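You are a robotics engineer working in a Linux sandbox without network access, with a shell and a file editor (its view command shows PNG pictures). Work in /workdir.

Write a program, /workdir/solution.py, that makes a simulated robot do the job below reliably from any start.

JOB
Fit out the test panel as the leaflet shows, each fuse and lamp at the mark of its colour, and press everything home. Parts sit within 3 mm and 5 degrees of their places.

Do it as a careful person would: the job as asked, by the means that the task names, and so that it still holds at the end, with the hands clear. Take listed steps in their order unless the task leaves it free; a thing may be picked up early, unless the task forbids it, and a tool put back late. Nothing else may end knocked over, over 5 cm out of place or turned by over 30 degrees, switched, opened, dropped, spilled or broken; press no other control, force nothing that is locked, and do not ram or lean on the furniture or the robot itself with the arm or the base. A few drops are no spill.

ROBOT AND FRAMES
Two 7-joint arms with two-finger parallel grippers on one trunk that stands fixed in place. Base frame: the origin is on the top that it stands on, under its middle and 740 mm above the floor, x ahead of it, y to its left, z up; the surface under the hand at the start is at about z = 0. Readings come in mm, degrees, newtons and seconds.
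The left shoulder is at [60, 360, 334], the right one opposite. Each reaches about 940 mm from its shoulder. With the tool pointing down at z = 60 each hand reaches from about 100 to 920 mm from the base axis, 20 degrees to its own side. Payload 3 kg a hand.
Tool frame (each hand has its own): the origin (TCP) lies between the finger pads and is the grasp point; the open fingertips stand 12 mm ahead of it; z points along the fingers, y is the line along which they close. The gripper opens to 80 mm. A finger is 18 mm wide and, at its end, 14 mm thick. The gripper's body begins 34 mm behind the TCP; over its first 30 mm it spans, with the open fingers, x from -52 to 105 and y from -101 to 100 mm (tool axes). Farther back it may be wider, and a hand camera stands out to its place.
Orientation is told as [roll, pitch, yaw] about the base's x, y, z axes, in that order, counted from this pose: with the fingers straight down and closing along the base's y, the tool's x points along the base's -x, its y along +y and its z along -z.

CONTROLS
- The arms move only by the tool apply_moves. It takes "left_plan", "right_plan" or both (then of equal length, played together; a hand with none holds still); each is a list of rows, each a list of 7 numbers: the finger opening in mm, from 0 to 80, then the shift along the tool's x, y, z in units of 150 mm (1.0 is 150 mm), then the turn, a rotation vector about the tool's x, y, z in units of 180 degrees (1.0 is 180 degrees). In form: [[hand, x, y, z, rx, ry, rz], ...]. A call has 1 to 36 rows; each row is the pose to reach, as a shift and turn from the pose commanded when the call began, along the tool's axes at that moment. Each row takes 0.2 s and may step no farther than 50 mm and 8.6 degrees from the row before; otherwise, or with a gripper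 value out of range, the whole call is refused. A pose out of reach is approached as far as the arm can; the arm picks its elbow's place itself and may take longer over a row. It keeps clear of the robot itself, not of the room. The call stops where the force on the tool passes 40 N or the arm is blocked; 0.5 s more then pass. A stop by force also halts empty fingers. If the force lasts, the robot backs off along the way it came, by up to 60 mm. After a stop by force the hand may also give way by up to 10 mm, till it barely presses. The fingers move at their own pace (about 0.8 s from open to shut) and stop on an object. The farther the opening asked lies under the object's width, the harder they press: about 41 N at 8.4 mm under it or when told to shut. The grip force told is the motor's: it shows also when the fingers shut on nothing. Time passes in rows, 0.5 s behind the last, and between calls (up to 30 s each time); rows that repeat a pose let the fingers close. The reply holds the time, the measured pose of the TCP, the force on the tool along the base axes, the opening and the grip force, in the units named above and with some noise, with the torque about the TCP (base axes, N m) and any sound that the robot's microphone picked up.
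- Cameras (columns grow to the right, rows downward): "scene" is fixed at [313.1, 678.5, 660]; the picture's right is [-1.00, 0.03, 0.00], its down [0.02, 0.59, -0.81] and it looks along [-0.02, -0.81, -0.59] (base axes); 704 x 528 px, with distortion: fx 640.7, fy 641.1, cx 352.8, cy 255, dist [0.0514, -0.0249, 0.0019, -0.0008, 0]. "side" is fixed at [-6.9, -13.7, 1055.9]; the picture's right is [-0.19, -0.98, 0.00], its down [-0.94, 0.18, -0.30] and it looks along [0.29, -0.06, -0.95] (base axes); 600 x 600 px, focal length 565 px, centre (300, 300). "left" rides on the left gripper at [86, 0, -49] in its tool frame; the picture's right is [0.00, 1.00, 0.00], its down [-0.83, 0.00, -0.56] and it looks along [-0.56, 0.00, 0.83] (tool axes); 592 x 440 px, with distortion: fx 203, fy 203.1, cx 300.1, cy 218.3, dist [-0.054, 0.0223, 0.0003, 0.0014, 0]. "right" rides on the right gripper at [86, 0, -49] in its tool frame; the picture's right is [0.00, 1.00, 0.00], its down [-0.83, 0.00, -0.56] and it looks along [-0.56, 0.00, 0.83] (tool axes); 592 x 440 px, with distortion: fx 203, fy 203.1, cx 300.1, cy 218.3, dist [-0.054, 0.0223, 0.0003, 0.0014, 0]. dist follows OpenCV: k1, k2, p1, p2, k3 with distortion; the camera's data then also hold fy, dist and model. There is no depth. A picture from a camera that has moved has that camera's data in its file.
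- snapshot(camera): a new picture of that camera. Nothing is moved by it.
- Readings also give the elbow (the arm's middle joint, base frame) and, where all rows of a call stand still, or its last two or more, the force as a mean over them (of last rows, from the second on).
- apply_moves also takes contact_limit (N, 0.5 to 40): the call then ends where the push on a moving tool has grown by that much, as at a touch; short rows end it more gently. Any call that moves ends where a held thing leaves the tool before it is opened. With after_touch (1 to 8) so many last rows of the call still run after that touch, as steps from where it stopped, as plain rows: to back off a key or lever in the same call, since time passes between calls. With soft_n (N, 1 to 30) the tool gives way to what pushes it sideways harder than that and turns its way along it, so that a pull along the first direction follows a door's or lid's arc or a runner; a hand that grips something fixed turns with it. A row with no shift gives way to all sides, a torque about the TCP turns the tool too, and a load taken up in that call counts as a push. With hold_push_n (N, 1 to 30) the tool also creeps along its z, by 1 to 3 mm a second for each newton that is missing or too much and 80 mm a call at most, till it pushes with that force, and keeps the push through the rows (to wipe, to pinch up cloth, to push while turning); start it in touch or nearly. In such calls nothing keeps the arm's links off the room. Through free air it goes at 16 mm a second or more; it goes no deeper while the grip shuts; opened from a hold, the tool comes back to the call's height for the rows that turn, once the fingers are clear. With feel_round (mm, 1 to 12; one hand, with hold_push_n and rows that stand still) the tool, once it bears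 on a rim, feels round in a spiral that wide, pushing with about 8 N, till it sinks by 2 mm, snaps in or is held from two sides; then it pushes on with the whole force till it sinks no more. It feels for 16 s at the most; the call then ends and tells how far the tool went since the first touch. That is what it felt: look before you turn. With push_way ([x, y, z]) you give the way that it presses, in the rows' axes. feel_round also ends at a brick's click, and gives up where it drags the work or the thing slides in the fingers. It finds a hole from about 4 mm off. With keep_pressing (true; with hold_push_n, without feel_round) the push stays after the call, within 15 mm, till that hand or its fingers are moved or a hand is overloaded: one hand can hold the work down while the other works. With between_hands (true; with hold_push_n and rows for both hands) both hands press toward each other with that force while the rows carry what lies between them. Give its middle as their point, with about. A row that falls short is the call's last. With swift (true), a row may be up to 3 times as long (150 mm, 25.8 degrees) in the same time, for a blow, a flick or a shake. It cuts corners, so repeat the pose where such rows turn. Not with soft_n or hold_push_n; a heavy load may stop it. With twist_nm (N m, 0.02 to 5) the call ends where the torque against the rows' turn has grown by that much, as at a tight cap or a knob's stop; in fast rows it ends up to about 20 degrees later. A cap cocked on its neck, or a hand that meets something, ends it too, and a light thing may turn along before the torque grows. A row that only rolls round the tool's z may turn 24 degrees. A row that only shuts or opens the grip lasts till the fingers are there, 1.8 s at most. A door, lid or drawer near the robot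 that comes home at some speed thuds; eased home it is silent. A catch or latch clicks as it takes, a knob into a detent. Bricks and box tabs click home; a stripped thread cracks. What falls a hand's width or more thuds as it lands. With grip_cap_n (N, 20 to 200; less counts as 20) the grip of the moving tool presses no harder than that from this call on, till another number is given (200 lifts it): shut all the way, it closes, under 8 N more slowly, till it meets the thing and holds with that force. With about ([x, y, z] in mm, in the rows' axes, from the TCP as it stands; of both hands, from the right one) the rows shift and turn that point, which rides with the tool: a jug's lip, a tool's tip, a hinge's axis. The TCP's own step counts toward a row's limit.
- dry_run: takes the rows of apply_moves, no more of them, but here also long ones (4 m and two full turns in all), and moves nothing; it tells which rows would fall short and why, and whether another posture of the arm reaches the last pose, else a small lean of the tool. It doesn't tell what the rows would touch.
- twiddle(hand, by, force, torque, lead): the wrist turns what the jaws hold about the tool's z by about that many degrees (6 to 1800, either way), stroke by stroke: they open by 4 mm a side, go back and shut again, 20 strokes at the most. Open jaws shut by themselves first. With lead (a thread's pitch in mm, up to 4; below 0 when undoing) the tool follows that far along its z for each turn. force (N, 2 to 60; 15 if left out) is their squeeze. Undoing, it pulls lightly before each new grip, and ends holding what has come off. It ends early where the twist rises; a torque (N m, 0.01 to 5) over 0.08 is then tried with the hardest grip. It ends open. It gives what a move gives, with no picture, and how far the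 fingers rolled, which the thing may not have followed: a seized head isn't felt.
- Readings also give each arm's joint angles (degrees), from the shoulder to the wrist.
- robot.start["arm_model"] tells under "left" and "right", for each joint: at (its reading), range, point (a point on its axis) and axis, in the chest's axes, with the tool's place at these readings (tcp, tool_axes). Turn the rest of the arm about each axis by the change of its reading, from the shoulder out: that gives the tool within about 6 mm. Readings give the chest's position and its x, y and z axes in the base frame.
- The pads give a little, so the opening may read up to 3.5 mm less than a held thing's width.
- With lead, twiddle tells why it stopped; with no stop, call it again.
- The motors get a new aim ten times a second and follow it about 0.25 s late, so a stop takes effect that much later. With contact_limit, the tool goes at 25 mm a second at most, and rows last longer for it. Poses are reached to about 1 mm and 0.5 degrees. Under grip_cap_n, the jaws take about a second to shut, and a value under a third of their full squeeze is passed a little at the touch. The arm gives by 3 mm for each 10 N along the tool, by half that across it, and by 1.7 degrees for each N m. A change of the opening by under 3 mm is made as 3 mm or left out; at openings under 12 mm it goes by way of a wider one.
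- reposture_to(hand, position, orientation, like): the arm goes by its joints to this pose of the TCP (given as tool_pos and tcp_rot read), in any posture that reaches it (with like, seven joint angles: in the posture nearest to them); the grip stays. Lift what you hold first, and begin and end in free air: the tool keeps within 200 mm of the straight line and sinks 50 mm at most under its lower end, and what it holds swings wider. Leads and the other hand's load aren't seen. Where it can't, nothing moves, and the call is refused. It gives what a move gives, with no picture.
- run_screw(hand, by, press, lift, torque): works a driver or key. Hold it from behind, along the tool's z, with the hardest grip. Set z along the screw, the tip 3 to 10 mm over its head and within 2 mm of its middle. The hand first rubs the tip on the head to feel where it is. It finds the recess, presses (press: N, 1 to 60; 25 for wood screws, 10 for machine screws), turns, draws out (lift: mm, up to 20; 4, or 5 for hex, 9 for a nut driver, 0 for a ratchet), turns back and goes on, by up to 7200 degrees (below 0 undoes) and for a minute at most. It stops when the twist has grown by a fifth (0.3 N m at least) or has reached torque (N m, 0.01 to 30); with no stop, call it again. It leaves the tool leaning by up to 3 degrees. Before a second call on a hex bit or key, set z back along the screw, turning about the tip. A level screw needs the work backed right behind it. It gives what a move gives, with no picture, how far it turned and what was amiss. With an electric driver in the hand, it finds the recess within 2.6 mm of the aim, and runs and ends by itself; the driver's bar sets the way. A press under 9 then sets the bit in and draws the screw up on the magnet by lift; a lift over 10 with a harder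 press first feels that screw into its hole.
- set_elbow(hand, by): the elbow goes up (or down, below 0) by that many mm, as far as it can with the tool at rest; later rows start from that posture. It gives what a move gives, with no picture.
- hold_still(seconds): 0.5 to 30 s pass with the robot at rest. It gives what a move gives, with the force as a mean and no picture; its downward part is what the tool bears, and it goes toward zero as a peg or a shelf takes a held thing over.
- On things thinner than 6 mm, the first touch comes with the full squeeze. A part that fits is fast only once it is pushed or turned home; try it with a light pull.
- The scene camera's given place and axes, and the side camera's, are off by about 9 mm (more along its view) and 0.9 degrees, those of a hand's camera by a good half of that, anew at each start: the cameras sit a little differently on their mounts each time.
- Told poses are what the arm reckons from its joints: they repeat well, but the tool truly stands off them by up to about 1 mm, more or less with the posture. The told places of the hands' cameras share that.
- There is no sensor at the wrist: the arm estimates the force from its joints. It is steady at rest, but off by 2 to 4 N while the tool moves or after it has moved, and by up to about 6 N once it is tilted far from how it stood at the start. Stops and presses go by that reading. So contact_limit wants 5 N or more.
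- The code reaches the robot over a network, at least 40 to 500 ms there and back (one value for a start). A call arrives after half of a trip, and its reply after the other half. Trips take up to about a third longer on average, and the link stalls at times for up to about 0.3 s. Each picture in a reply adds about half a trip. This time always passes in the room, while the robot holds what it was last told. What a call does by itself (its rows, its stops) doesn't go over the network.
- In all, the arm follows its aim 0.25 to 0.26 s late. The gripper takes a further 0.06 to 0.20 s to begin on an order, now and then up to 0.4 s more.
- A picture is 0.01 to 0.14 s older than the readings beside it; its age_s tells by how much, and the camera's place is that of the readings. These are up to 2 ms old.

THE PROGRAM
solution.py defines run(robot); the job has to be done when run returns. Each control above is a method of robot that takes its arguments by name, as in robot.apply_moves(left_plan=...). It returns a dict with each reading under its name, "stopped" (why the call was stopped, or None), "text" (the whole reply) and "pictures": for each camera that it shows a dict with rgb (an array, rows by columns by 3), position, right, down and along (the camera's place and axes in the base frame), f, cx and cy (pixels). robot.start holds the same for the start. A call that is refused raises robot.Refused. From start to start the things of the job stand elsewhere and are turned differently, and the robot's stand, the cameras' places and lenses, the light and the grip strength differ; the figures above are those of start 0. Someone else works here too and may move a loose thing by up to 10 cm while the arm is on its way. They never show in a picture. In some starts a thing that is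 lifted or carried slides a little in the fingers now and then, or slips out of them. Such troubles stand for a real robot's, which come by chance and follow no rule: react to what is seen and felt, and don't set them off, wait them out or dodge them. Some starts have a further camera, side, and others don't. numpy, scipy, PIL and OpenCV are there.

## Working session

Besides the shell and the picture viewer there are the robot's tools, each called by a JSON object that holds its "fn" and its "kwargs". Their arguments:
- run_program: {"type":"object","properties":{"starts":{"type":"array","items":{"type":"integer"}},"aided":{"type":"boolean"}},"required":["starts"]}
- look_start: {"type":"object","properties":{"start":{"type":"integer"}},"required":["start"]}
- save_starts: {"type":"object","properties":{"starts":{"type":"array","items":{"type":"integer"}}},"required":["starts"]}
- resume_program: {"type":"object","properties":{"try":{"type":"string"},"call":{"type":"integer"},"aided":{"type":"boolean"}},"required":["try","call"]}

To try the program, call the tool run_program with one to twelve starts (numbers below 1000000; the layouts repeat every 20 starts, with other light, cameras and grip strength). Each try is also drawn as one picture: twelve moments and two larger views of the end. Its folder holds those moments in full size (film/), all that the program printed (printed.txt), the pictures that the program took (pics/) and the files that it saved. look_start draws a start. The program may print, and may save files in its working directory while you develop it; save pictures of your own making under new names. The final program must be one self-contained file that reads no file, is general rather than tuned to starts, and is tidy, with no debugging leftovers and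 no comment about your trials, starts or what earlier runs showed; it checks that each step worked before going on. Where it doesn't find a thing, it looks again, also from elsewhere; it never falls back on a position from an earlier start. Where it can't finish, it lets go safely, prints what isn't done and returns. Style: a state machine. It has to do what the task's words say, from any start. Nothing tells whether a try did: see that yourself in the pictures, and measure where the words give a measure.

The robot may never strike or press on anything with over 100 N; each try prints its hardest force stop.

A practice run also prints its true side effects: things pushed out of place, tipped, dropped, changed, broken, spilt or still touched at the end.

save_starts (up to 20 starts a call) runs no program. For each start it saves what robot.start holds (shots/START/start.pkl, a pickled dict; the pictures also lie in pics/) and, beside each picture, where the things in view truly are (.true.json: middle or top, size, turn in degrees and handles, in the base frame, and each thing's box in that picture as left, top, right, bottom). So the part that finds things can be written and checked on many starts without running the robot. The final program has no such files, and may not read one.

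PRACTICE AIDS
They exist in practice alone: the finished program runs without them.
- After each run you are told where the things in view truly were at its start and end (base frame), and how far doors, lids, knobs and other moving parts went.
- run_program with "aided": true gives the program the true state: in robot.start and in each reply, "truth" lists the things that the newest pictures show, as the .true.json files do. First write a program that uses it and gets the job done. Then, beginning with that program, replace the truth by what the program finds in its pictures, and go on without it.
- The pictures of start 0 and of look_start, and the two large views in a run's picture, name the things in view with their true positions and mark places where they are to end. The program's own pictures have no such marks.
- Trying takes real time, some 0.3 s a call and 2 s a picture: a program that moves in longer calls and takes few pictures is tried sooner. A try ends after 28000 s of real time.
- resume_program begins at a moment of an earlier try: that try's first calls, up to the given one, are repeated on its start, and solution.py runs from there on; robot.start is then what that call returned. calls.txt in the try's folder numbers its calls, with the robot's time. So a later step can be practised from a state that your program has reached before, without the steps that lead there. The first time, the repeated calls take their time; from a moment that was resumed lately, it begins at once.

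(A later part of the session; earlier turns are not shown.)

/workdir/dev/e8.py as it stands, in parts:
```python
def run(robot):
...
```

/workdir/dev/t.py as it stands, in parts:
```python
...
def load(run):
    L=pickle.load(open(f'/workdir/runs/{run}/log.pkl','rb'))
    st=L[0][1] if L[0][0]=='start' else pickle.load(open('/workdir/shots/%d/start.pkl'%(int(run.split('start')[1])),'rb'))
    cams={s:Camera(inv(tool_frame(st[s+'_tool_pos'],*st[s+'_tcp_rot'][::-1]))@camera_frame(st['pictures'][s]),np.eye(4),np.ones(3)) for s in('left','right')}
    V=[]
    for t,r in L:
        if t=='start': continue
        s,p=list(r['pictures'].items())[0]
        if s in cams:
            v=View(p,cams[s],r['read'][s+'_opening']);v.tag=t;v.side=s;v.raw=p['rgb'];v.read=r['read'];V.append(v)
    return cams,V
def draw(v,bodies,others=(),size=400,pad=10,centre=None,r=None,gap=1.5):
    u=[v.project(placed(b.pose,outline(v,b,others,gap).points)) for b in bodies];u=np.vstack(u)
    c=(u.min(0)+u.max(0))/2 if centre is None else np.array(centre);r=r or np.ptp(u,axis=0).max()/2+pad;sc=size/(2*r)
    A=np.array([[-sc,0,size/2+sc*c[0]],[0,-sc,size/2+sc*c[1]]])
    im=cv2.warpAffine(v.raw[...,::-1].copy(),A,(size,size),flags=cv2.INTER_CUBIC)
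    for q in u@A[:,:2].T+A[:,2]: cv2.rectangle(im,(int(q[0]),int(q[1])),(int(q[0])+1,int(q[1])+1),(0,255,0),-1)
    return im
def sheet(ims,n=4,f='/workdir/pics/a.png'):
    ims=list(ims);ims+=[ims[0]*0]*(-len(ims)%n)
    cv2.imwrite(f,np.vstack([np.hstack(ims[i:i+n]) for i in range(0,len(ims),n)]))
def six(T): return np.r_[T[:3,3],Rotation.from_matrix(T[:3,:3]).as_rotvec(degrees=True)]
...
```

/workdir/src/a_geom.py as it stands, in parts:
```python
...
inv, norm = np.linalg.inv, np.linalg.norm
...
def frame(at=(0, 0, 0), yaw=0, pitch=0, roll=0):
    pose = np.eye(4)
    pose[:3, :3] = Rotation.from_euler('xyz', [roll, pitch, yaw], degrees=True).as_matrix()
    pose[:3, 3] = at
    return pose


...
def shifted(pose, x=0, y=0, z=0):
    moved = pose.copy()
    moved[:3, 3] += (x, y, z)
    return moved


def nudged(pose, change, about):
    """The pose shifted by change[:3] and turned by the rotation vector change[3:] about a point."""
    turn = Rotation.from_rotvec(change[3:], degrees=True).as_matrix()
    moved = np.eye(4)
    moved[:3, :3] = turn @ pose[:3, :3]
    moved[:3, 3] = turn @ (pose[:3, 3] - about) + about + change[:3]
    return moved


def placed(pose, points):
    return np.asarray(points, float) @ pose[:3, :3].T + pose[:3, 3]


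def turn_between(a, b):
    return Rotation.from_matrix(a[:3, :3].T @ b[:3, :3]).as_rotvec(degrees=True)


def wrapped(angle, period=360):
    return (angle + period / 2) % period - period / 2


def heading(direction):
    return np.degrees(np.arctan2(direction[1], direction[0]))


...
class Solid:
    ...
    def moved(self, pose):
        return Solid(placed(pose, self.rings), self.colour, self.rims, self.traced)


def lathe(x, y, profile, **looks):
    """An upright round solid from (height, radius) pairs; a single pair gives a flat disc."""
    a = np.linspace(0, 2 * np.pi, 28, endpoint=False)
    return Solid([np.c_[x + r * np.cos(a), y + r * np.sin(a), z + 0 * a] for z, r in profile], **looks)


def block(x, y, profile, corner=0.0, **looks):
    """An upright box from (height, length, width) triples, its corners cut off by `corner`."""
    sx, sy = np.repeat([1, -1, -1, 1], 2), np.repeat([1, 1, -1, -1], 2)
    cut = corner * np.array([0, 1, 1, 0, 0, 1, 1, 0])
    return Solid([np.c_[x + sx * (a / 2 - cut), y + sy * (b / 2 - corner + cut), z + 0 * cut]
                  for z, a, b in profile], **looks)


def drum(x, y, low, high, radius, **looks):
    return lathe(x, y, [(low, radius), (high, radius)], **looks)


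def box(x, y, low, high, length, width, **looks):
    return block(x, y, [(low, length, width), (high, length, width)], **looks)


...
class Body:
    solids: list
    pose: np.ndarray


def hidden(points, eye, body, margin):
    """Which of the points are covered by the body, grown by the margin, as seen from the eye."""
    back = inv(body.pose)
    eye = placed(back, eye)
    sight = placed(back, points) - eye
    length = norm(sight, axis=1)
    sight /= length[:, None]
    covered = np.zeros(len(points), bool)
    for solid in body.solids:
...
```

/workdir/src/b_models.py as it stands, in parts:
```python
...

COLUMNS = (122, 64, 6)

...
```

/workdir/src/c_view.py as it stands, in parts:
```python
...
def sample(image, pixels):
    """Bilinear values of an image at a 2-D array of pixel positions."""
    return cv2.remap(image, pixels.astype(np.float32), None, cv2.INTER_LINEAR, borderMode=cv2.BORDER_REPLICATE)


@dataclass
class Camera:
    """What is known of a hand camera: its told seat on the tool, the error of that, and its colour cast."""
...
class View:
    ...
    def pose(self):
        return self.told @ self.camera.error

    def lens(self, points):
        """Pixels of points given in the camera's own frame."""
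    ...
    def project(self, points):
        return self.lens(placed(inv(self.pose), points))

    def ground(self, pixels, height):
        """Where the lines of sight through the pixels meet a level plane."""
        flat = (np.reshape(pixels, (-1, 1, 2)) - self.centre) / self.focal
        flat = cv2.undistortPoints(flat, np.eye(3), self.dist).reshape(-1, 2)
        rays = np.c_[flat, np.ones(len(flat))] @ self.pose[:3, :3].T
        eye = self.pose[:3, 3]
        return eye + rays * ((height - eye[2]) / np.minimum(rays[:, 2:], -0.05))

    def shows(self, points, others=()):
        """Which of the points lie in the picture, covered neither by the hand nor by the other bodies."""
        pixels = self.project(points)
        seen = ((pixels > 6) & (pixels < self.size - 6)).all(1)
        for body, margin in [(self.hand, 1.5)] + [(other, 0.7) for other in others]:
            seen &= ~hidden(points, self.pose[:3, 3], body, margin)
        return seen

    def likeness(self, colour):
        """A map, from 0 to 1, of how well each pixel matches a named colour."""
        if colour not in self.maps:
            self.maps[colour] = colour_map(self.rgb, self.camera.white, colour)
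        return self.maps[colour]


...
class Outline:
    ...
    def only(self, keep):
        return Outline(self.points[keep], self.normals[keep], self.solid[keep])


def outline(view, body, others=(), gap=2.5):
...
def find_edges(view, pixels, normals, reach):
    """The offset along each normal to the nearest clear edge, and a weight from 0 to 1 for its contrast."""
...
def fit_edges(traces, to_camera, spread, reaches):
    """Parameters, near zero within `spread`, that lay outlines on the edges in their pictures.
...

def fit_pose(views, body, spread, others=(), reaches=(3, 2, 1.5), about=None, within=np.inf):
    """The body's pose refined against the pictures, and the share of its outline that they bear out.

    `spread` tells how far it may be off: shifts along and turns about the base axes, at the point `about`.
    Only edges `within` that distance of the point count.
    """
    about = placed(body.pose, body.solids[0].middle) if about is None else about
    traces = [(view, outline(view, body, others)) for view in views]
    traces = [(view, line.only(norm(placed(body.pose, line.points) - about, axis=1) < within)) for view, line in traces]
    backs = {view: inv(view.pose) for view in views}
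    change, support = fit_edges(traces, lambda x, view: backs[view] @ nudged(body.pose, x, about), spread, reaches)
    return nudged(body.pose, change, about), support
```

```bash
cd /workdir; cat > dev/t4.py <<'E'
exec(open('/workdir/dev/t.py').read())
C=pickle.load(open('/workdir/dev/cal10.pkl','rb'))
V=[]
for run in('006_start0','007_start0'):
    cams,W=load(run)
    for s in cams: cams[s].error=C[0,s][0]
    for v in W: v.run=run
    V+=W
S=[v for v in V if v.run[2]=='6']
def X(s): return s.moved(frame((0,0,7),pitch=90))
def fuse(p): return [X(drum(0,0,-p[0],p[0],p[1]))]+[X(lathe(0,0,[(s*p[0],p[2]),(s*(p[3]-.8),p[2]),(s*p[3],p[2]-.8)],rims=[0])) for s in(-1,1)]
def cover(p): return [block(0,0,[(0,p[0],p[1]),(p[2]-1.5,p[0],p[1]),(p[2],p[0]-3,p[1]-3)],corner=1.5),block(0,0,[(p[2],p[3],p[4]),(p[5]-1,p[3],p[4]),(p[5],p[3]-2,p[4]-2)],corner=1)]
def lamp(p): return [lathe(0,0,[(p[0],p[1]),(p[2],p[3]),(34,p[4]),(37,p[5]),(p[6],3)])]
def cap(p): return [lathe(0,0,[(0,p[0]),(p[1]-.8,p[0]),(p[1],p[0]-.8)]),lathe(0,0,[(p[3],p[2])])]
def knob(p): return [lathe(0,0,[(p[0],p[1]),(p[2],p[3]),(p[4],p[3]),(p[5],p[6])])]
def relay(p): return [block(0,0,[(p[0],p[1],p[2]),(p[3]-.8,p[1],p[2]),(p[3],p[1]-1.6,p[2]-1.6)],corner=.8),block(p[4],0,[(p[7],p[5],p[6])])]
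K={'fuse':(fuse,[15.5,6.3,7,25.5],[(280,94.3,16),(280,159.3,16),(280,224.3,16)]),'cover':(cover,[73,34,36,43,14,42],[(400,y,11) for y in(95,160,225)]),
'lamp':(lamp,[14,10.8,29,10.8,9,6.6,38.5],[(205,y,11) for y in(95,160,225)]),'big':(cap,[17.3,61,15.5,61],[(325,-355,11)]),'small':(cap,[13,49,11,49],[(325,-435,11)]),
'knob':(knob,[12,14,15,16,20,26,11.3],[(410,-395,11)]),'relay':(relay,[18,34,28,55,-11,6,14,55],[(235,-355,11),(235,-435,11)])}
ims=[]
for n,(fn,p,at) in K.items():
    p=np.array(p,float);poses=[frame(a) for a in at]
    near=[[v for v in S if v.side==('left' if a[1]>0 else 'right') and norm(v.pose[:3,3]-a)<215 and v.shows(np.array([a],float)+[0,0,20])[0] and abs(v.project(np.array(a,float))-[300,200]).max()<170] for a in at]
    for it in range(5):
        poses=[fit_pose(vs,Body(fn(p),T),[2,2,.01,.01,.01,1],reaches=(3,2) if it==0 else(1.5,))[0] for vs,T in zip(near,poses)]
        A=[];B=[];s0=fn(p);s1=[fn(p+.05*e) for e in np.eye(len(p))]
        for vs,T in zip(near,poses):
            for v in vs:
                o=outline(v,Body(s0,T),gap=1.5)
                if not len(o.points): continue
                u=v.project(placed(T,o.points));off,w=find_edges(v,u,o.normals,2)
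                J=np.zeros((len(u),len(p)))
                for k,sol in enumerate(s0):
                    m=o.solid==k
                    if not m.any(): continue
                    d=norm(o.points[m][:,None]-sol.points,axis=2);wt=1/(d+.05)**2;wt*=d<=np.sort(d,1)[:,[min(3,d.shape[1]-1)]];wt/=wt.sum(1,keepdims=True)
                    for j in range(len(p)): J[m,j]=((v.project(placed(T,o.points[m]+wt@(s1[j][k].points-sol.points)))-u[m])*o.normals[m]).sum(1)/.05
                w=w/np.sqrt(1+(off/.6)**2);A.append(J*w[:,None]);B.append(off*w)
        A=np.vstack(A+[np.eye(len(p))*2]);B=np.r_[np.concatenate(B),0*p];p=p+np.linalg.lstsq(A,B,rcond=None)[0]
    print(n,[len(x) for x in near],p,[six(T)[[0,1,5]] for T in poses],round(fit_pose(near[0],Body(fn(p),poses[0]),[.01]*6)[1],2))
    vs=sorted(near[0],key=lambda v:norm(v.pose[:3,3]-at[0]));ims+=[draw(v,[Body(fn(p),poses[0])],size=300,gap=2) for v in (vs[0],vs[len(vs)//2],vs[-1])]
sheet(ims,6)
E
python dev/t4.py
```

```text
Traceback (most recent call last):
  File "/workdir/dev/t4.py", line 5, in <module>
    cams,W=load(run)
           ~~~~^^^^^
  File "<string>", line 13, in load
KeyError: 'read'
```

```bash
cd /workdir; sed -i "s/v=View(p,cams\[s\],r\['read'\]\[s+'_opening'\]);/r.setdefault('read',{s+'_opening':80});v=View(p,cams[s],r['read'][s+'_opening']);/; s/        s,p=list(r\['pictures'\].items())\[0\]/        if not r.get('pictures'): continue\n        s,p=list(r['pictures'].items())[0]/" dev/t.py; python dev/t4.py
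```

```text
fuse [6, 5, 4] [15.56  6.66  6.96 25.25] [array([278.96,  94.32,   0.34]), array([279.17, 159.55,   0.1 ]), array([279.28, 224.74,   0.53])] 0.67
cover [4, 4, 3] [72.38 34.05 34.03 39.58 14.67 41.68] [array([399.21,  95.4 ,   0.19]), array([398.96, 160.37,   0.01]), array([398.98, 225.6 ,   0.21])] 0.76
lamp [3, 2, 2] [14.14 10.81 29.4  10.75  9.32  7.04 38.5 ] [array([204.3 ,  94.85,   0.69]), array([204.44, 160.44,   0.17]), array([204.17, 225.45,   0.32])] 0.72
big [5] [17.06 61.25 15.65 62.48] [array([ 324.72, -355.38,    0.32])] 0.61
small [4] [12.91 50.16 11.03 49.2 ] [array([ 324.31, -435.68,    0.98])] 0.83
knob [4] [10.98 14.55 13.15 15.83 21.37 25.9  11.62] [array([ 408.96, -395.94,    0.52])] 0.92
relay [3, 4] [ 17.89  32.96  26.94  53.48 -10.97   5.85  13.67  54.89] [array([ 234.53, -355.8 ,   -0.39]), array([ 234.17, -435.51,    0.49])] 0.92
```

View /workdir/pics/a.png

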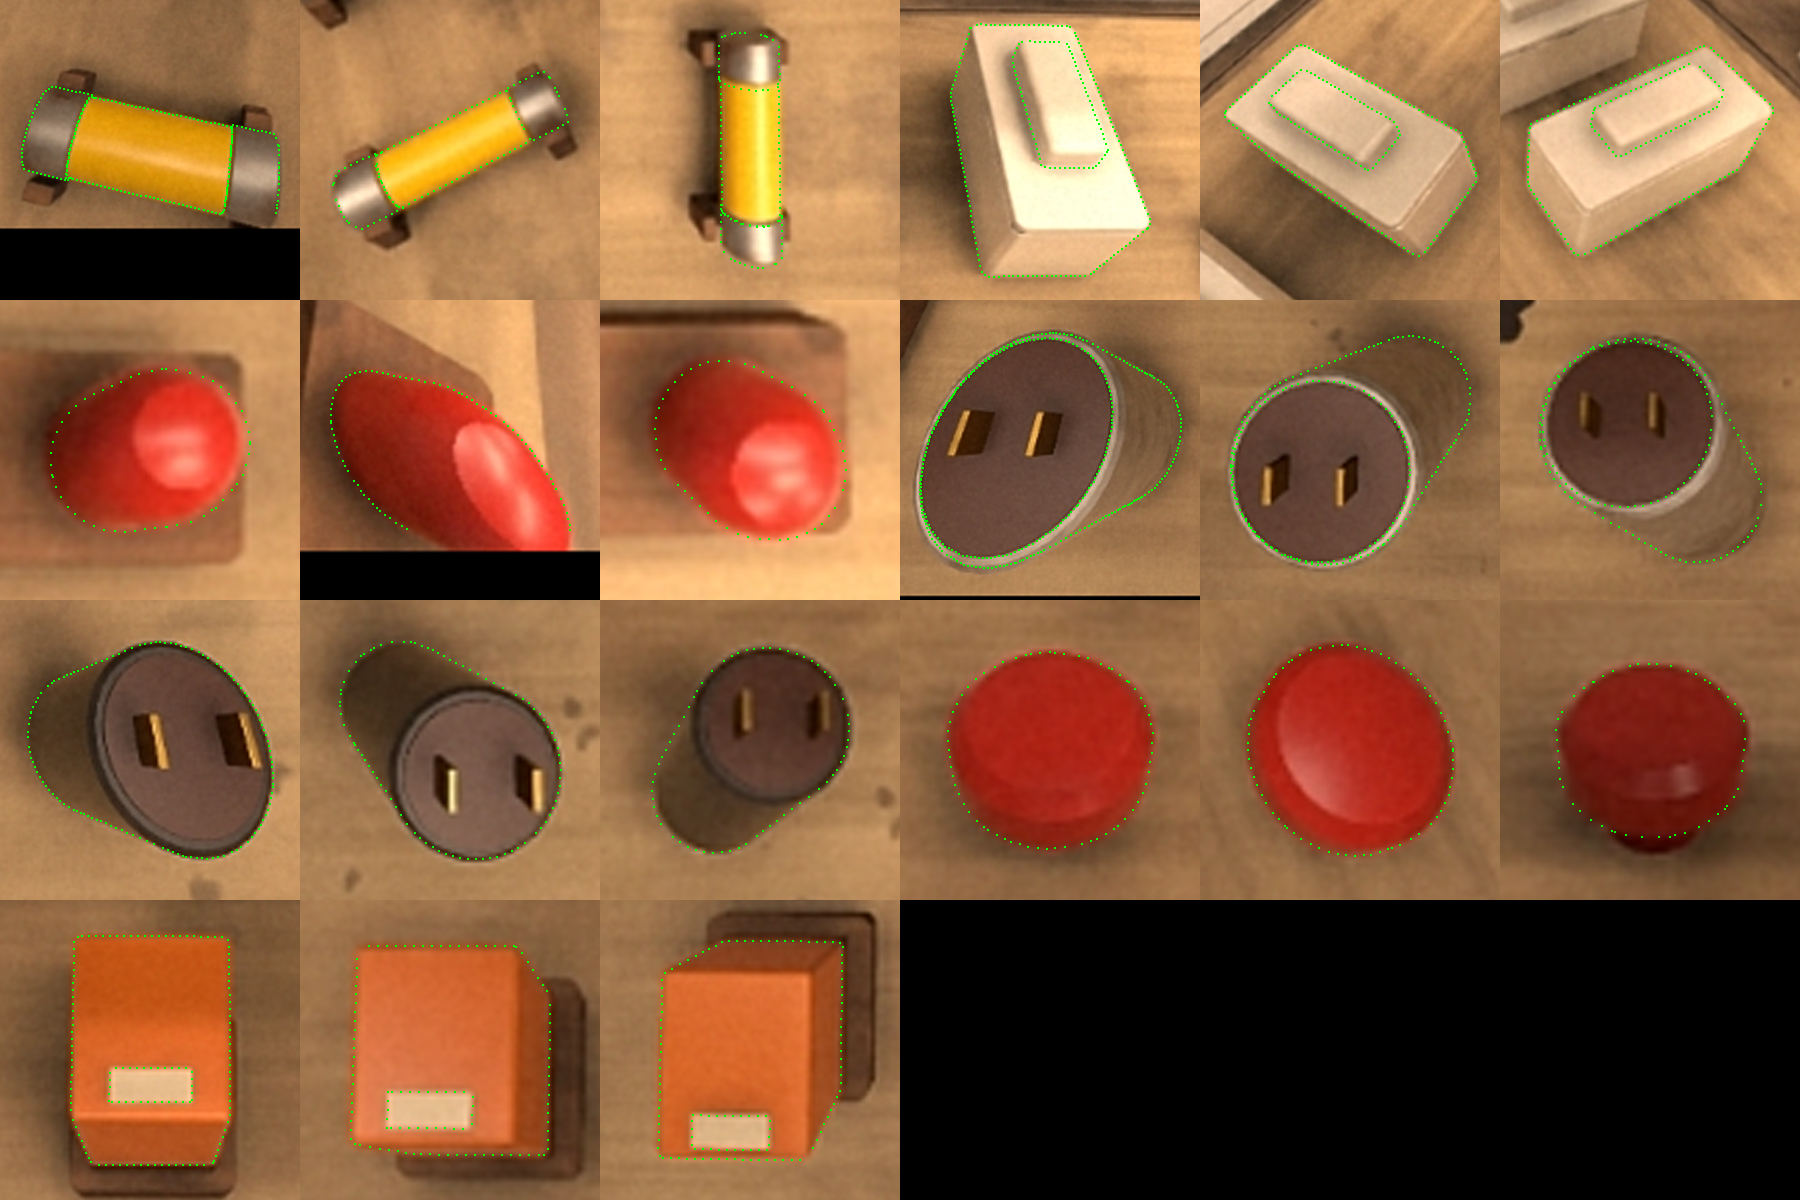

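```bash
cd /workdir; python - <<'E'
s=open('src/a_geom.py').read()
a=s.index('def nudged');b=s.index('def placed')
s=s[:a]+'''def nudged(pose, change, pivot):
    """The pose shifted by change[:3] and turned by the rotation vector change[3:], both in the pivot's frame."""
    step = np.eye(4)
    step[:3, :3] = cv2.Rodrigues(np.radians(change[3:]))[0]
    step[:3, 3] = change[:3]
    return pivot @ step @ inv(pivot) @ pose


'''+s[b:]
s=s.replace('''    solids: list
    pose: np.ndarray

''','''    solids: list
    pose: np.ndarray

    @property
    def middle(self):
        return placed(self.pose, self.solids[0].middle)

    @property
    def points(self):
        return placed(self.pose, np.vstack([solid.points for solid in self.solids]))

''')
open('src/a_geom.py','w').write(s)
s=open('src/c_view.py').read()
a=s.index('def fit_pose')
s=s[:a]+'''def fit_pose(views, body, spread, others=(), reaches=(3, 2, 1.5), pivot=None, within=np.inf):
    """The body with its pose refined against the pictures, and the share of its outline that they bear out.

    `spread` tells how far it may be off: shifts along and turns about the axes of the pivot (by default the base
    axes at its middle). Only edges `within` that distance of the pivot count.
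    """
    pivot = frame(body.middle) if pivot is None else pivot
    traces = []
    for view in views:
        line = outline(view, body, others)
        traces.append((view, line.only(norm(placed(body.pose, line.points) - pivot[:3, 3], axis=1) < within)))
    backs = {view: inv(view.pose) for view in views}
    change, support = fit_edges(traces, lambda x, view: backs[view] @ nudged(body.pose, x, pivot), spread, reaches)
    return Body(body.solids, nudged(body.pose, change, pivot)), support
'''
a=s.index('    def likeness');b=s.index('@dataclass\nclass Outline')
s=s[:a]+'''    @cached_property
    def free(self):
        """A map that is 1 where the hand is not in the way."""
        columns, rows = np.meshgrid(*(np.arange(1.5, n, 4) for n in self.size))
        points = self.ground(np.stack([columns, rows], -1), self.pose[2, 3] - 300)
        free = ~hidden(points, self.pose[:3, 3], self.hand, 2).reshape(rows.shape)
        return cv2.resize(free.astype(np.float32), tuple(self.size))

    def likeness(self, colour, known=()):
        """A map, from 0 to 1, of how well each pixel matches a colour, leaving out known things of that colour."""
        if colour not in self.maps:
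            self.maps[colour] = colour_map(self.rgb, self.camera.white, colour) * self.free
        match = self.maps[colour].copy()
        for body in known:
            for solid in body.solids:
                seen = placed(inv(self.pose) @ body.pose, solid.points)
                if solid.colour == colour and seen[:, 2].min() > 20:
                    cv2.fillConvexPoly(match, cv2.convexHull(self.lens(seen).round().astype(np.int32)), 0)
        return match


'''+s[b:]
s=s.replace('''@dataclass
class Camera:''','''def colour_map(rgb, white, colour):
    def ramp(value, zero, one):
        return np.clip((value - zero) / (one - zero), 0, 1)

    red, green, blue = np.moveaxis(np.log(rgb / white + 0.02), -1, 0)
    redness, yellowness = red - green, green - blue
    light = green - np.median(green)
    if colour == 'red':
        match = ramp(redness - 0.6 * yellowness, 0.3, 0.6)
    elif colour == 'orange':
        match = ramp(redness, 0.3, 0.45) * ramp(yellowness, 0.28, 0.45)
    elif colour == 'yellow':
        match = ramp(yellowness, 0.42, 0.7) * ramp(redness, 0.45, 0.33)
    elif colour == 'blue':
        match = ramp(redness + yellowness, 0.05, -0.4)
    elif colour == 'white':
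        match = ramp(redness + yellowness, 0.36, 0.2) * ramp(light, -0.35, 0.05)
    else:
        match = ramp(light, 0.3, -0.6) * ramp(np.abs(redness - 0.15) + np.abs(yellowness - 0.1), 0.5, 0.3)
    return match.astype(np.float32)


@dataclass
class Camera:''')
open('src/c_view.py','w').write(s)
s=open('src/b_models.py').read()
a=s.index('COLUMNS =')
s=s[:a]+'''COLOURS = ('red', 'yellow', 'blue')
COLUMNS = (122, 64, 6)
MARK_X, FUSE_X, LAMP_X, CAN_X, RELAY_X = 20, -40, 58, 58, -62
ROWS = (-58, -122)
KNOB_AT = (-2, -90)
BOARD_TOP, PANEL_TOP = 12, 36
BOARD = box(45, 0, -PANEL_TOP, BOARD_TOP - PANEL_TOP, 310, 780, traced=False)


def panel_solids(marks):
    """The bare panel on its board, with marks of these colours. Its origin is the middle of its top."""
    solids = [block(0, 0, [(-1.4, 190, 310)]), box(0, 0, BOARD_TOP - PANEL_TOP, -2, 196, 316, traced=False), BOARD]
    solids += [lathe(x, y, [(0.8, 3.5)]) for x, y in product((-87, 87), (-147, 147))]
    for y, colour in zip(COLUMNS, marks):
        solids += [block(MARK_X, y, [(0.6, 24.3, 24.3)], colour=colour),
                   block(FUSE_X, y, [(9.2, 66, 27)], corner=1),
                   box(FUSE_X, y, 0, 9.2, 66, 27, colour='white', traced=False),
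                   lathe(LAMP_X, y, [(13.9, 7.7)]), drum(LAMP_X, y, 0, 13.9, 13.3, traced=False)]
        solids += [box(FUSE_X + x, y, 9, 24, 15, 19, colour='yellow', traced=False) for x in (-23, 23)]
    for y, outer, inner in zip(ROWS, (21.5, 17), (18.1, 13.5)):
        solids += [lathe(CAN_X, y, [(15.4, outer)]), lathe(CAN_X, y, [(15.4, inner)]),
                   drum(CAN_X, y, 0, 15.4, outer, traced=False),
                   block(RELAY_X, y, [(12, 38, 32)], corner=1),
                   box(RELAY_X, y, 0, 12, 38, 32, colour='white', traced=False)]
        solids += [lathe(RELAY_X + x, y + side, [(12, 2.25)]) for x, side in ((10, 0), (-8, 8), (-8, -8))]
    return solids + [lathe(*KNOB_AT, [(5.8, 11.8)]), drum(*KNOB_AT, 0, 20, 4.5, traced=False)]


@dataclass(eq=False)
class Kind:
    """A kind of part. Its frame stands at its foot, z up; the first solid is the one it is known by."""
    name: str
    solids: list
    period: int             # it looks alike after a turn of so much about z; 0 if it is round
    widths: dict            # its width between the fingers, by the tool's turn against it
    grips: tuple            # heights of the grasp point over its foot, best first
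    entry: float            # how far above home it can first touch its socket
    push: float
    clicks: bool = True
    holder: tuple = ()      # what it is laid out in, in its own frame
    raised: float = 0       # how far that holds its foot off the board
    fallen: tuple = ()      # (pitch, roll) in which it may lie after a fall


ROUND = range(-180, 180, 15)


def fuse_kind(colour):
    caps = [lathe(0, 0, [(end * 15.5, 7), (end * 24.5, 7), (end * 25.3, 6.2)], rims=[0]) for end in (-1, 1)]
    solids = [solid.moved(frame((0, 0, 7), pitch=90)) for solid in [drum(0, 0, -15.5, 15.5, 6.6, colour=colour)] + caps]
    cradle = [box(x, 0, -5, 7, 8, 22, traced=False) for x in (-20, 20)]
    return Kind(f'{colour} fuse', solids, 180, {0: 13, 180: 13}, (12, 15), 12, 22, holder=cradle, raised=5)


def lamp_kind(colour):
    solids = [lathe(0, 0, [(14.1, 10.8), (29.4, 10.8), (34, 9.3), (37, 7), (38.5, 3)], colour=colour),
              drum(0, 0, 0, 14, 7)]
    return Kind(f'{colour} lamp', solids, 0, dict.fromkeys(ROUND, 21), (31, 27), 14, 20,
                holder=[box(0, 0, 0, 14, 30, 66, traced=False)], fallen=[(90, 0)])


def can_kind(name, radius, height):
    solids = [lathe(0, 0, [(0, radius), (height - 0.8, radius), (height, radius - 0.8)], colour='dark'),
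              lathe(0, 0, [(height + 1, radius - 1.6)], colour='dark'),
              box(0, 0, height, height + 9, 6, 15, traced=False)]
    return Kind(name, solids, 0, dict.fromkeys(ROUND, 2 * radius), (height - 12, height - 7), 16, 20, clicks=False,
                fallen=[(90, 0)])


FUSES = {colour: fuse_kind(colour) for colour in COLOURS}
LAMPS = {colour: lamp_kind(colour) for colour in COLOURS}
BIG_CAN, SMALL_CAN = can_kind('big capacitor', 17.2, 61.2), can_kind('small capacitor', 12.9, 49.6)
COVER = Kind('fuse cover',
             [block(0, 0, [(0, 72.6, 34), (33, 72.6, 34), (34.5, 69.6, 31)], corner=1.5, colour='white'),
              block(0, 0, [(34.5, 40, 14.5), (40.7, 40, 14.5), (41.7, 38, 12.5)], corner=1)],
             180, {0: 34, 180: 34, 90: 72.6, -90: 72.6}, (32, 25, 18), 29, 24, fallen=[(0, 90)])
KNOB = Kind('knob', [lathe(0, 0, [(11, 14.5), (13.1, 15.9), (21.3, 15.9), (25.9, 11.6)], colour='red'),
                     drum(0, 0, 0, 11, 8)],
            0, dict.fromkeys(ROUND, 31), (20, 25, 16), 11, 22, fallen=[(70, 0), (180, 0)])
RELAY = Kind('relay',
             [block(0, 0, [(16.5, 33, 27), (52.3, 33, 27), (53.1, 31.4, 25.4)], corner=0.8, colour='orange'),
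              block(-11, 0, [(53.9, 5.9, 13.7)], colour='white'), box(0, 0, 12, 16.5, 34, 28),
              box(1, 0, 0, 12, 22, 20, traced=False)],
             360, {0: 27, 180: 27, 90: 33, -90: 33}, (36, 43), 11, 25,
             holder=[box(0, 0, -1, 12, 44, 38, traced=False)], raised=1, fallen=[(90, 0), (-90, 0), (0, 90), (0, -90)])
'''
open('src/b_models.py','w').write(s)
E
cat > src/d_find.py <<'E'


# ---------------------------------------------------------------- finding things

class Contrast:
    """Scores a pose of a part by how much better its colours fit just inside its outline than just outside."""

    def __init__(self, solids, views, known):
        self.views = views
        self.colours = np.array([solid.colour or '' for solid in solids])
        self.maps = {(view, colour): view.likeness(colour, known)
                     for view in views for colour in set(self.colours) - {''}}

    def nearest(self, point, count=3):
        views = [view for view in self.views if view.shows(point[None])[0]]
        return sorted(views, key=lambda view: norm(view.pose[:3, 3] - point))[:count]

    def __call__(self, body, views, others=(), shifts=np.zeros((1, 3)), depth=1.8):
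        total, count = np.zeros(len(shifts)), 0
        for view in views:
            line = outline(view, body, others, gap=3)
            for colour in set(self.colours[line.solid]) - {''}:
                part = line.only(self.colours[line.solid] == colour)
                pixels = view.project(placed(body.pose, part.points) + shifts[:, None])
                match, out = self.maps[view, colour], depth * part.normals
                total += (sample(match, pixels - out) - sample(match, pixels + out)).sum(1)
                count += len(part.points)
        return total / (count + 3)


def likely_spots(contrast, spots, step):
    """Of a grid of points, those where the part's colour stands out in the pictures, at most one in each tile."""
    match, seen = np.zeros((2, *spots.shape[:2]), np.float32)
    for view in contrast.views:
        pixels = view.project(spots)
        weight = sample(view.free, pixels) * ((pixels > 0) & (pixels < view.size)).all(-1)
        weight *= (200 / norm(spots - view.pose[:3, 3], axis=-1)) ** 3
        match += weight * sample(contrast.maps[view, contrast.colours[0]], pixels)
        seen += weight
    match /= seen + 0.02
    merit = cv2.GaussianBlur(match, (0, 0), 4 / step) - cv2.GaussianBlur(match, (0, 0), 25 / step)
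    found = []
    while len(found) < 30 and merit.max() > 0.12:
        best = spots[np.unravel_index(merit.argmax(), merit.shape)]
        found.append(best)
        merit[np.abs(spots - best)[..., :2].max(-1) < 16] = 0
    return found


def find_part(kind, views, stances, area, floor, known):
    """Sightings (score, body) of a part of this kind, best first.

    `stances` are the poses in which it may rest on a level floor, floor(points) gives that floor's height, and
    `area` is the lowest and highest (x, y) to search. From more than one picture its height and tilt are found too.
    """
    contrast = Contrast(kind.solids, views, known)
    step = 3
    grid = np.stack(np.meshgrid(*(np.arange(low, high, step) for low, high in zip(*area)), 0.0), -1)[:, :, 0]
    grid[..., 2] = floor(grid)
    around = np.arange(-12, 12.1, 2)
    rough = []
    for stance in stances:
        middle = placed(stance, kind.solids[0].middle)
        upright = stance[2, 2] > 0.99
        for spot in likely_spots(contrast, grid + (0, 0, middle[2]), step):
            near = contrast.nearest(spot)
            shifts = np.array(list(product(around, around, (-6, 0, 6, 12) if len(near) > 1 else (0,))))
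            for yaw in range(0, (kind.period or 1) if upright else 360, 15):
                body = Body(kind.solids, frame(spot, yaw) @ shifted(stance, *-middle))
                scores = contrast(body, near, shifts=shifts, depth=2.5)
                body.pose = shifted(body.pose, *shifts[scores.argmax()])
                rough.append((scores.max(), body, near))
    rough.sort(key=lambda entry: -entry[0])
    sightings, tried = [], []
    for score, body, near in rough:
        if score < 0.5 * rough[0][0] or len(tried) == 12:
            break
        if any(norm(body.middle - other.middle) < 14 and norm(turn_between(body.pose, other.pose)) < 50
               for other in tried):
            continue
        tried.append(body)
        free = len(near) > 1
        spread = (4, 4, 5 if free else 0.01, 2 if free else 0.01, 2 if free else 0.01, 8)
        for reaches in ((3, 2), (2, 1.5)):
            body, support = fit_pose(near, body, spread, known, reaches)
        sightings.append((float(contrast(body, near, known)[0] + support) / 2, body))
    return sorted(sightings, key=lambda entry: -entry[0])


def marks_in(view):
    """For each colour, the pixels at the middles of the patches that could be a mark of the panel."""
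    found = {}
    for colour in COLOURS:
        _, _, stats, middles = cv2.connectedComponentsWithStats((view.likeness(colour) > 0.5).astype(np.uint8))
        found[colour] = []
        for size, middle in zip(stats[1:, cv2.CC_STAT_AREA], middles[1:]):
            here, right, below = view.ground(middle + [(0, 0), (1, 0), (0, 1)], PANEL_TOP)
            if 350 < size * norm(np.cross(right - here, below - here)) < 900:
                found[colour].append(here)
    return found


def find_panel(views):
    """The panel and the colours of its marks, from three colour patches in a row; None if there are none."""
    best, best_support = None, 0.5
    for view in views:
        found = marks_in(view)
        for marks in permutations(COLOURS):
            for first, second, third in product(*(found[colour] for colour in marks)):
                if abs(norm(first - third) - (COLUMNS[0] - COLUMNS[2])) > 10 or norm(first + third - 2 * second) > 10:
                    continue
                pose = frame(second, heading(first - third) - 90) @ frame((-MARK_X, -COLUMNS[1], 0))
                panel = Body(panel_solids(marks), pose)
                for reaches in ((6, 4), (3, 2, 1.5)):
                    panel, support = fit_pose([view], panel, (8, 8, 8, 1, 1, 2), reaches=reaches)
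                if support > best_support:
                    best, best_support = (panel, marks), support
    return best


def calibrate(camera, views, panel):
    """Finds the error of a camera's seat and its white from pictures of the panel; returns the panel and the fit."""
    def to_camera(x, view):
        return inv(view.told @ nudged(camera.error, x[:6], camera.error)) @ nudged(panel.pose, x[6:], panel.pose)

    support = 0
    for reaches in ((12, 9), (6, 4), (3, 2), (2, 1.5, 1.5)):
        traces = [(view, outline(view, panel, gap=4)) for view in views]
        change, support = fit_edges(traces, to_camera, (5, 5, 5, 1, 1, 1, 8, 8, 1, 0.1, 0.1, 2), reaches)
        camera.error = nudged(camera.error, change[:6], camera.error)
        panel = Body(panel.solids, nudged(panel.pose, change[6:], panel.pose))
    porcelain = placed(panel.pose, [(FUSE_X, y, 9) for y in COLUMNS])
    whites = [sample(view.rgb, view.project(porcelain)[None])[0][view.shows(porcelain)] for view in views]
    camera.white = np.median(np.vstack(whites + [camera.white]), axis=0)
    return panel, support
E
cat > dev/t5.py <<'E'
exec(open('/workdir/dev/t.py').read())
TRUE={'red fuse':[(280,159)],'yellow fuse':[(280,94)],'blue fuse':[(280,224)],'fuse cover':[(400,95),(400,160),(400,225)],'red lamp':[(205,95)],'blue lamp':[(205,160)],'yellow lamp':[(205,225)],'small capacitor':[(325,-435)],'big capacitor':[(325,-355)],'knob':[(410,-395)],'relay':[(235,-355),(235,-435)]}
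for s in map(int,sys.argv[1:]):
    cams,V=load(f'010_start{s}');look=[v for v in V if v.tag=='look'];t=time.time()
    for v in look:
        px=v.rgb.reshape(-1,3);v.camera.white=px[px[:,2]>np.percentile(px[:,2],97)].mean(0)
    panel,marks=find_panel(look);print(s,marks,six(panel.pose),round(time.time()-t,1),cams['left'].white)
    for side in cams:
        P,sup=calibrate(cams[side],[v for v in V if v.side==side and v.tag=='cal'],Body(panel.solids,frame((*panel.pose[:2,3],35.5),heading(panel.pose[:3,0]))));print('  ',six(P.pose),round(sup,2),cams[side].white)
    for v in V: v.maps={}
    for k in [*FUSES.values(),COVER,*LAMPS.values(),SMALL_CAN,BIG_CAN,KNOB,RELAY]:
        t=time.time();S=find_part(k,look,[frame((0,0,k.raised))],((150,-530),(500,290)),lambda g:P.pose[2,3]-24,[P])
        good=[min(norm(b.pose[:2,3]-q) for q in TRUE[k.name])<4 and abs(wrapped(heading(b.pose[:3,0]),k.period or 1))<8 for _,b in S]
        print('  ',k.name,round(time.time()-t,1),[(round(a,2),*six(b.pose)[[2,3,4]].round().astype(int).tolist()) for (a,b),g in zip(S,good) if g][:3],'bad',[(round(a,2),*six(b.pose)[[0,1,2,5]].round().astype(int).tolist()) for (a,b),g in zip(S,good) if not g][:2])
E
python dev/t5.py 0 3 11
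```

```text
0 ('red', 'yellow', 'blue') [ 280.71 -112.9    33.47    0.75   -0.31    0.01] 0.5 [253.87 253.67 230.88]
   [ 279.06 -119.86   34.9     0.08    0.15    0.22] 0.94 [253.55 219.43 176.58]
   [ 279.5  -120.57   34.79   -0.02    0.13   -0.24] 0.91 [224.02 192.2  160.19]
   red fuse 0.8 [(0.87, 15, 0, 1)] bad [(0.63, 280, 158, 15, 171), (0.35, 410, -403, 19, 21)]
   yellow fuse 0.8 [(0.74, 15, 0, 1)] bad [(0.52, 280, 97, 15, 165), (0.33, 204, 223, 14, 3)]
   blue fuse 1.3 [(0.77, 16, 0, 0)] bad [(0.58, 279, 224, 17, 169)]
   fuse cover 3.6 [] bad [(0.39, 509, -11, 25, 88), (0.38, 513, 78, 21, 89)]
   red lamp 0.2 [(0.91, 10, 0, 0)] bad [(0.42, 405, -393, 10, 1)]
   yellow lamp 0.1 [(0.86, 11, 2, 2)] bad []
   blue lamp 0.2 [(0.92, 10, 0, 0)] bad []
   small capacitor 0.7 [(0.48, 13, -4, 0)] bad [(0.3, 455, -309, 11, 3), (0.29, 364, -247, 3, -1)]
   big capacitor 0.7 [] bad [(0.33, 459, -263, 11, -1), (0.31, 328, -427, 4, -7)]
   knob 0.1 [(0.94, 11, 2, 0)] bad [(0.61, 405, -389, 19, 40), (0.43, 210, 96, 19, 0)]
   relay 4.2 [(0.75, 12, 1, 2), (0.66, 12, -1, 2)] bad [(0.63, 231, -355, 12, 178), (0.53, 231, -436, 12, 179)]
3 ('red', 'yellow', 'blue') [ 277.42 -116.4    43.87    0.16   -0.34    0.05] 0.3 [209.32 176.65 150.45]
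   [ 279.78 -119.56   35.      0.07    0.06    0.12] 0.92 [189.39 155.33 126.38]
   [ 279.46 -119.7    34.6    -0.03    0.08   -0.29] 0.9 [226.05 190.83 155.9 ]
   red fuse 0.6 [(0.81, 16, 0, 0)] bad [(0.58, 280, 160, 14, 165), (0.39, 402, -395, 17, 91)]
   yellow fuse 0.6 [(0.71, 15, 1, 0)] bad [(0.48, 280, 97, 15, 165), (0.33, 196, 221, 17, 89)]
   blue fuse 0.4 [(0.79, 17, 0, 1)] bad [(0.67, 278, 225, 16, 169)]
   fuse cover 2.3 [(0.77, 11, 0, 1), (0.62, 8, -7, 3)] bad [(0.22, 380, 115, 10, 91)]
   red lamp 0.1 [(0.94, 10, 1, -1)] bad [(0.53, 407, -391, 9, -1)]
   yellow lamp 0.1 [(0.83, 11, 2, 2)] bad []
   blue lamp 0.1 [(0.91, 11, 1, 0)] bad []
   small capacitor 0.4 [(0.47, 13, -4, -1)] bad [(0.31, 362, -258, -1, 0), (0.27, 366, -213, 3, 6)]
   big capacitor 0.6 [] bad [(0.27, 328, -427, 6, 7), (0.21, 359, -241, 21, 0)]
   knob 0.1 [(0.94, 11, 1, 0)] bad [(0.35, 199, 95, 18, 1)]
   relay 6.1 [(0.7, 11, 1, 2), (0.67, 12, -1, 2)] bad [(0.57, 231, -354, 12, 179), (0.54, 232, -436, 12, 178)]
11 ('red', 'yellow', 'blue') [ 283.78 -123.64   30.28   -0.37   -0.26   -0.07] 0.5 [212.33 190.03 169.93]
   [ 283.85 -121.67   31.83    0.13    0.17   -1.41] 0.28 [196.08 171.43 147.09]
   [ 280.58 -119.45   35.33    0.08    0.     -0.1 ] 0.93 [216.71 193.6  165.65]
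   red fuse 0.9 [(0.7, 17, 0, 0)] bad [(0.47, 275, 160, 15, 165), (0.33, 405, -395, 15, 93)]
   yellow fuse 1.2 [(0.51, 16, 0, 0), (0.49, 15, 6, 0)] bad [(0.37, 206, 231, 25, 6), (0.33, 200, 229, 15, 26)]
   blue fuse 0.7 [(0.67, 16, 0, 2)] bad [(0.49, 281, 225, 15, 168), (0.32, 202, 159, 16, 32)]
   fuse cover 3.5 [(0.67, 12, 0, 0), (0.56, 12, 0, -3)] bad []
   red lamp 0.2 [] bad [(0.54, 200, 96, 11, -22), (0.43, 404, -392, 12, 1)]
   yellow lamp 0.2 [] bad [(0.76, 202, 229, 14, 14)]
   blue lamp 0.1 [] bad [(0.56, 200, 161, 12, 14)]
   small capacitor 0.5 [(0.6, 11, 1, 0)] bad [(0.41, 363, -258, 4, 1), (0.23, 455, -260, 11, -1)]
   big capacitor 0.6 [] bad [(0.29, 483, -261, 11, 2), (0.27, 331, -425, 7, -21)]
   knob 0.1 [(0.97, 11, 1, 0)] bad []
   relay 4.5 [(0.78, 12, 1, 2), (0.71, 12, -1, 1), (0.53, 19, -3, 3)] bad [(0.66, 233, -354, 12, 178), (0.61, 233, -436, 12, 179)]
```

```bash
cd /workdir; cat > dev/t6.py <<'E'
exec(open('/workdir/dev/t.py').read())
C=pickle.load(open('/workdir/dev/cal10.pkl','rb'));rows=[]
for s in(0,3):
    cams,V=load(f'010_start{s}')
    for side,k,col in(('left',1,'white'),('left',0,'white'),('right',0,'dark'),('right',1,'dark')):
        cams[side].error=C[s,side][0];cams[side].white=C[s,side][2]['porc']
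        v=[v for v in V if v.side==side][k];c=v.project(np.array([340,160 if side=='left' else -395,30.])).astype(int)
        cr=lambda im:cv2.resize(cv2.rotate(cv2.getRectSubPix(im,(200,150),tuple(map(float,c))),cv2.ROTATE_180),None,fx=2,fy=2)
        rows+=[cr(v.raw[...,::-1].copy()),cr(cv2.cvtColor((v.likeness(col)*255).astype(np.uint8),cv2.COLOR_GRAY2BGR))]
sheet(rows,4)
E
python dev/t6.py
```

```text
(no output)
```

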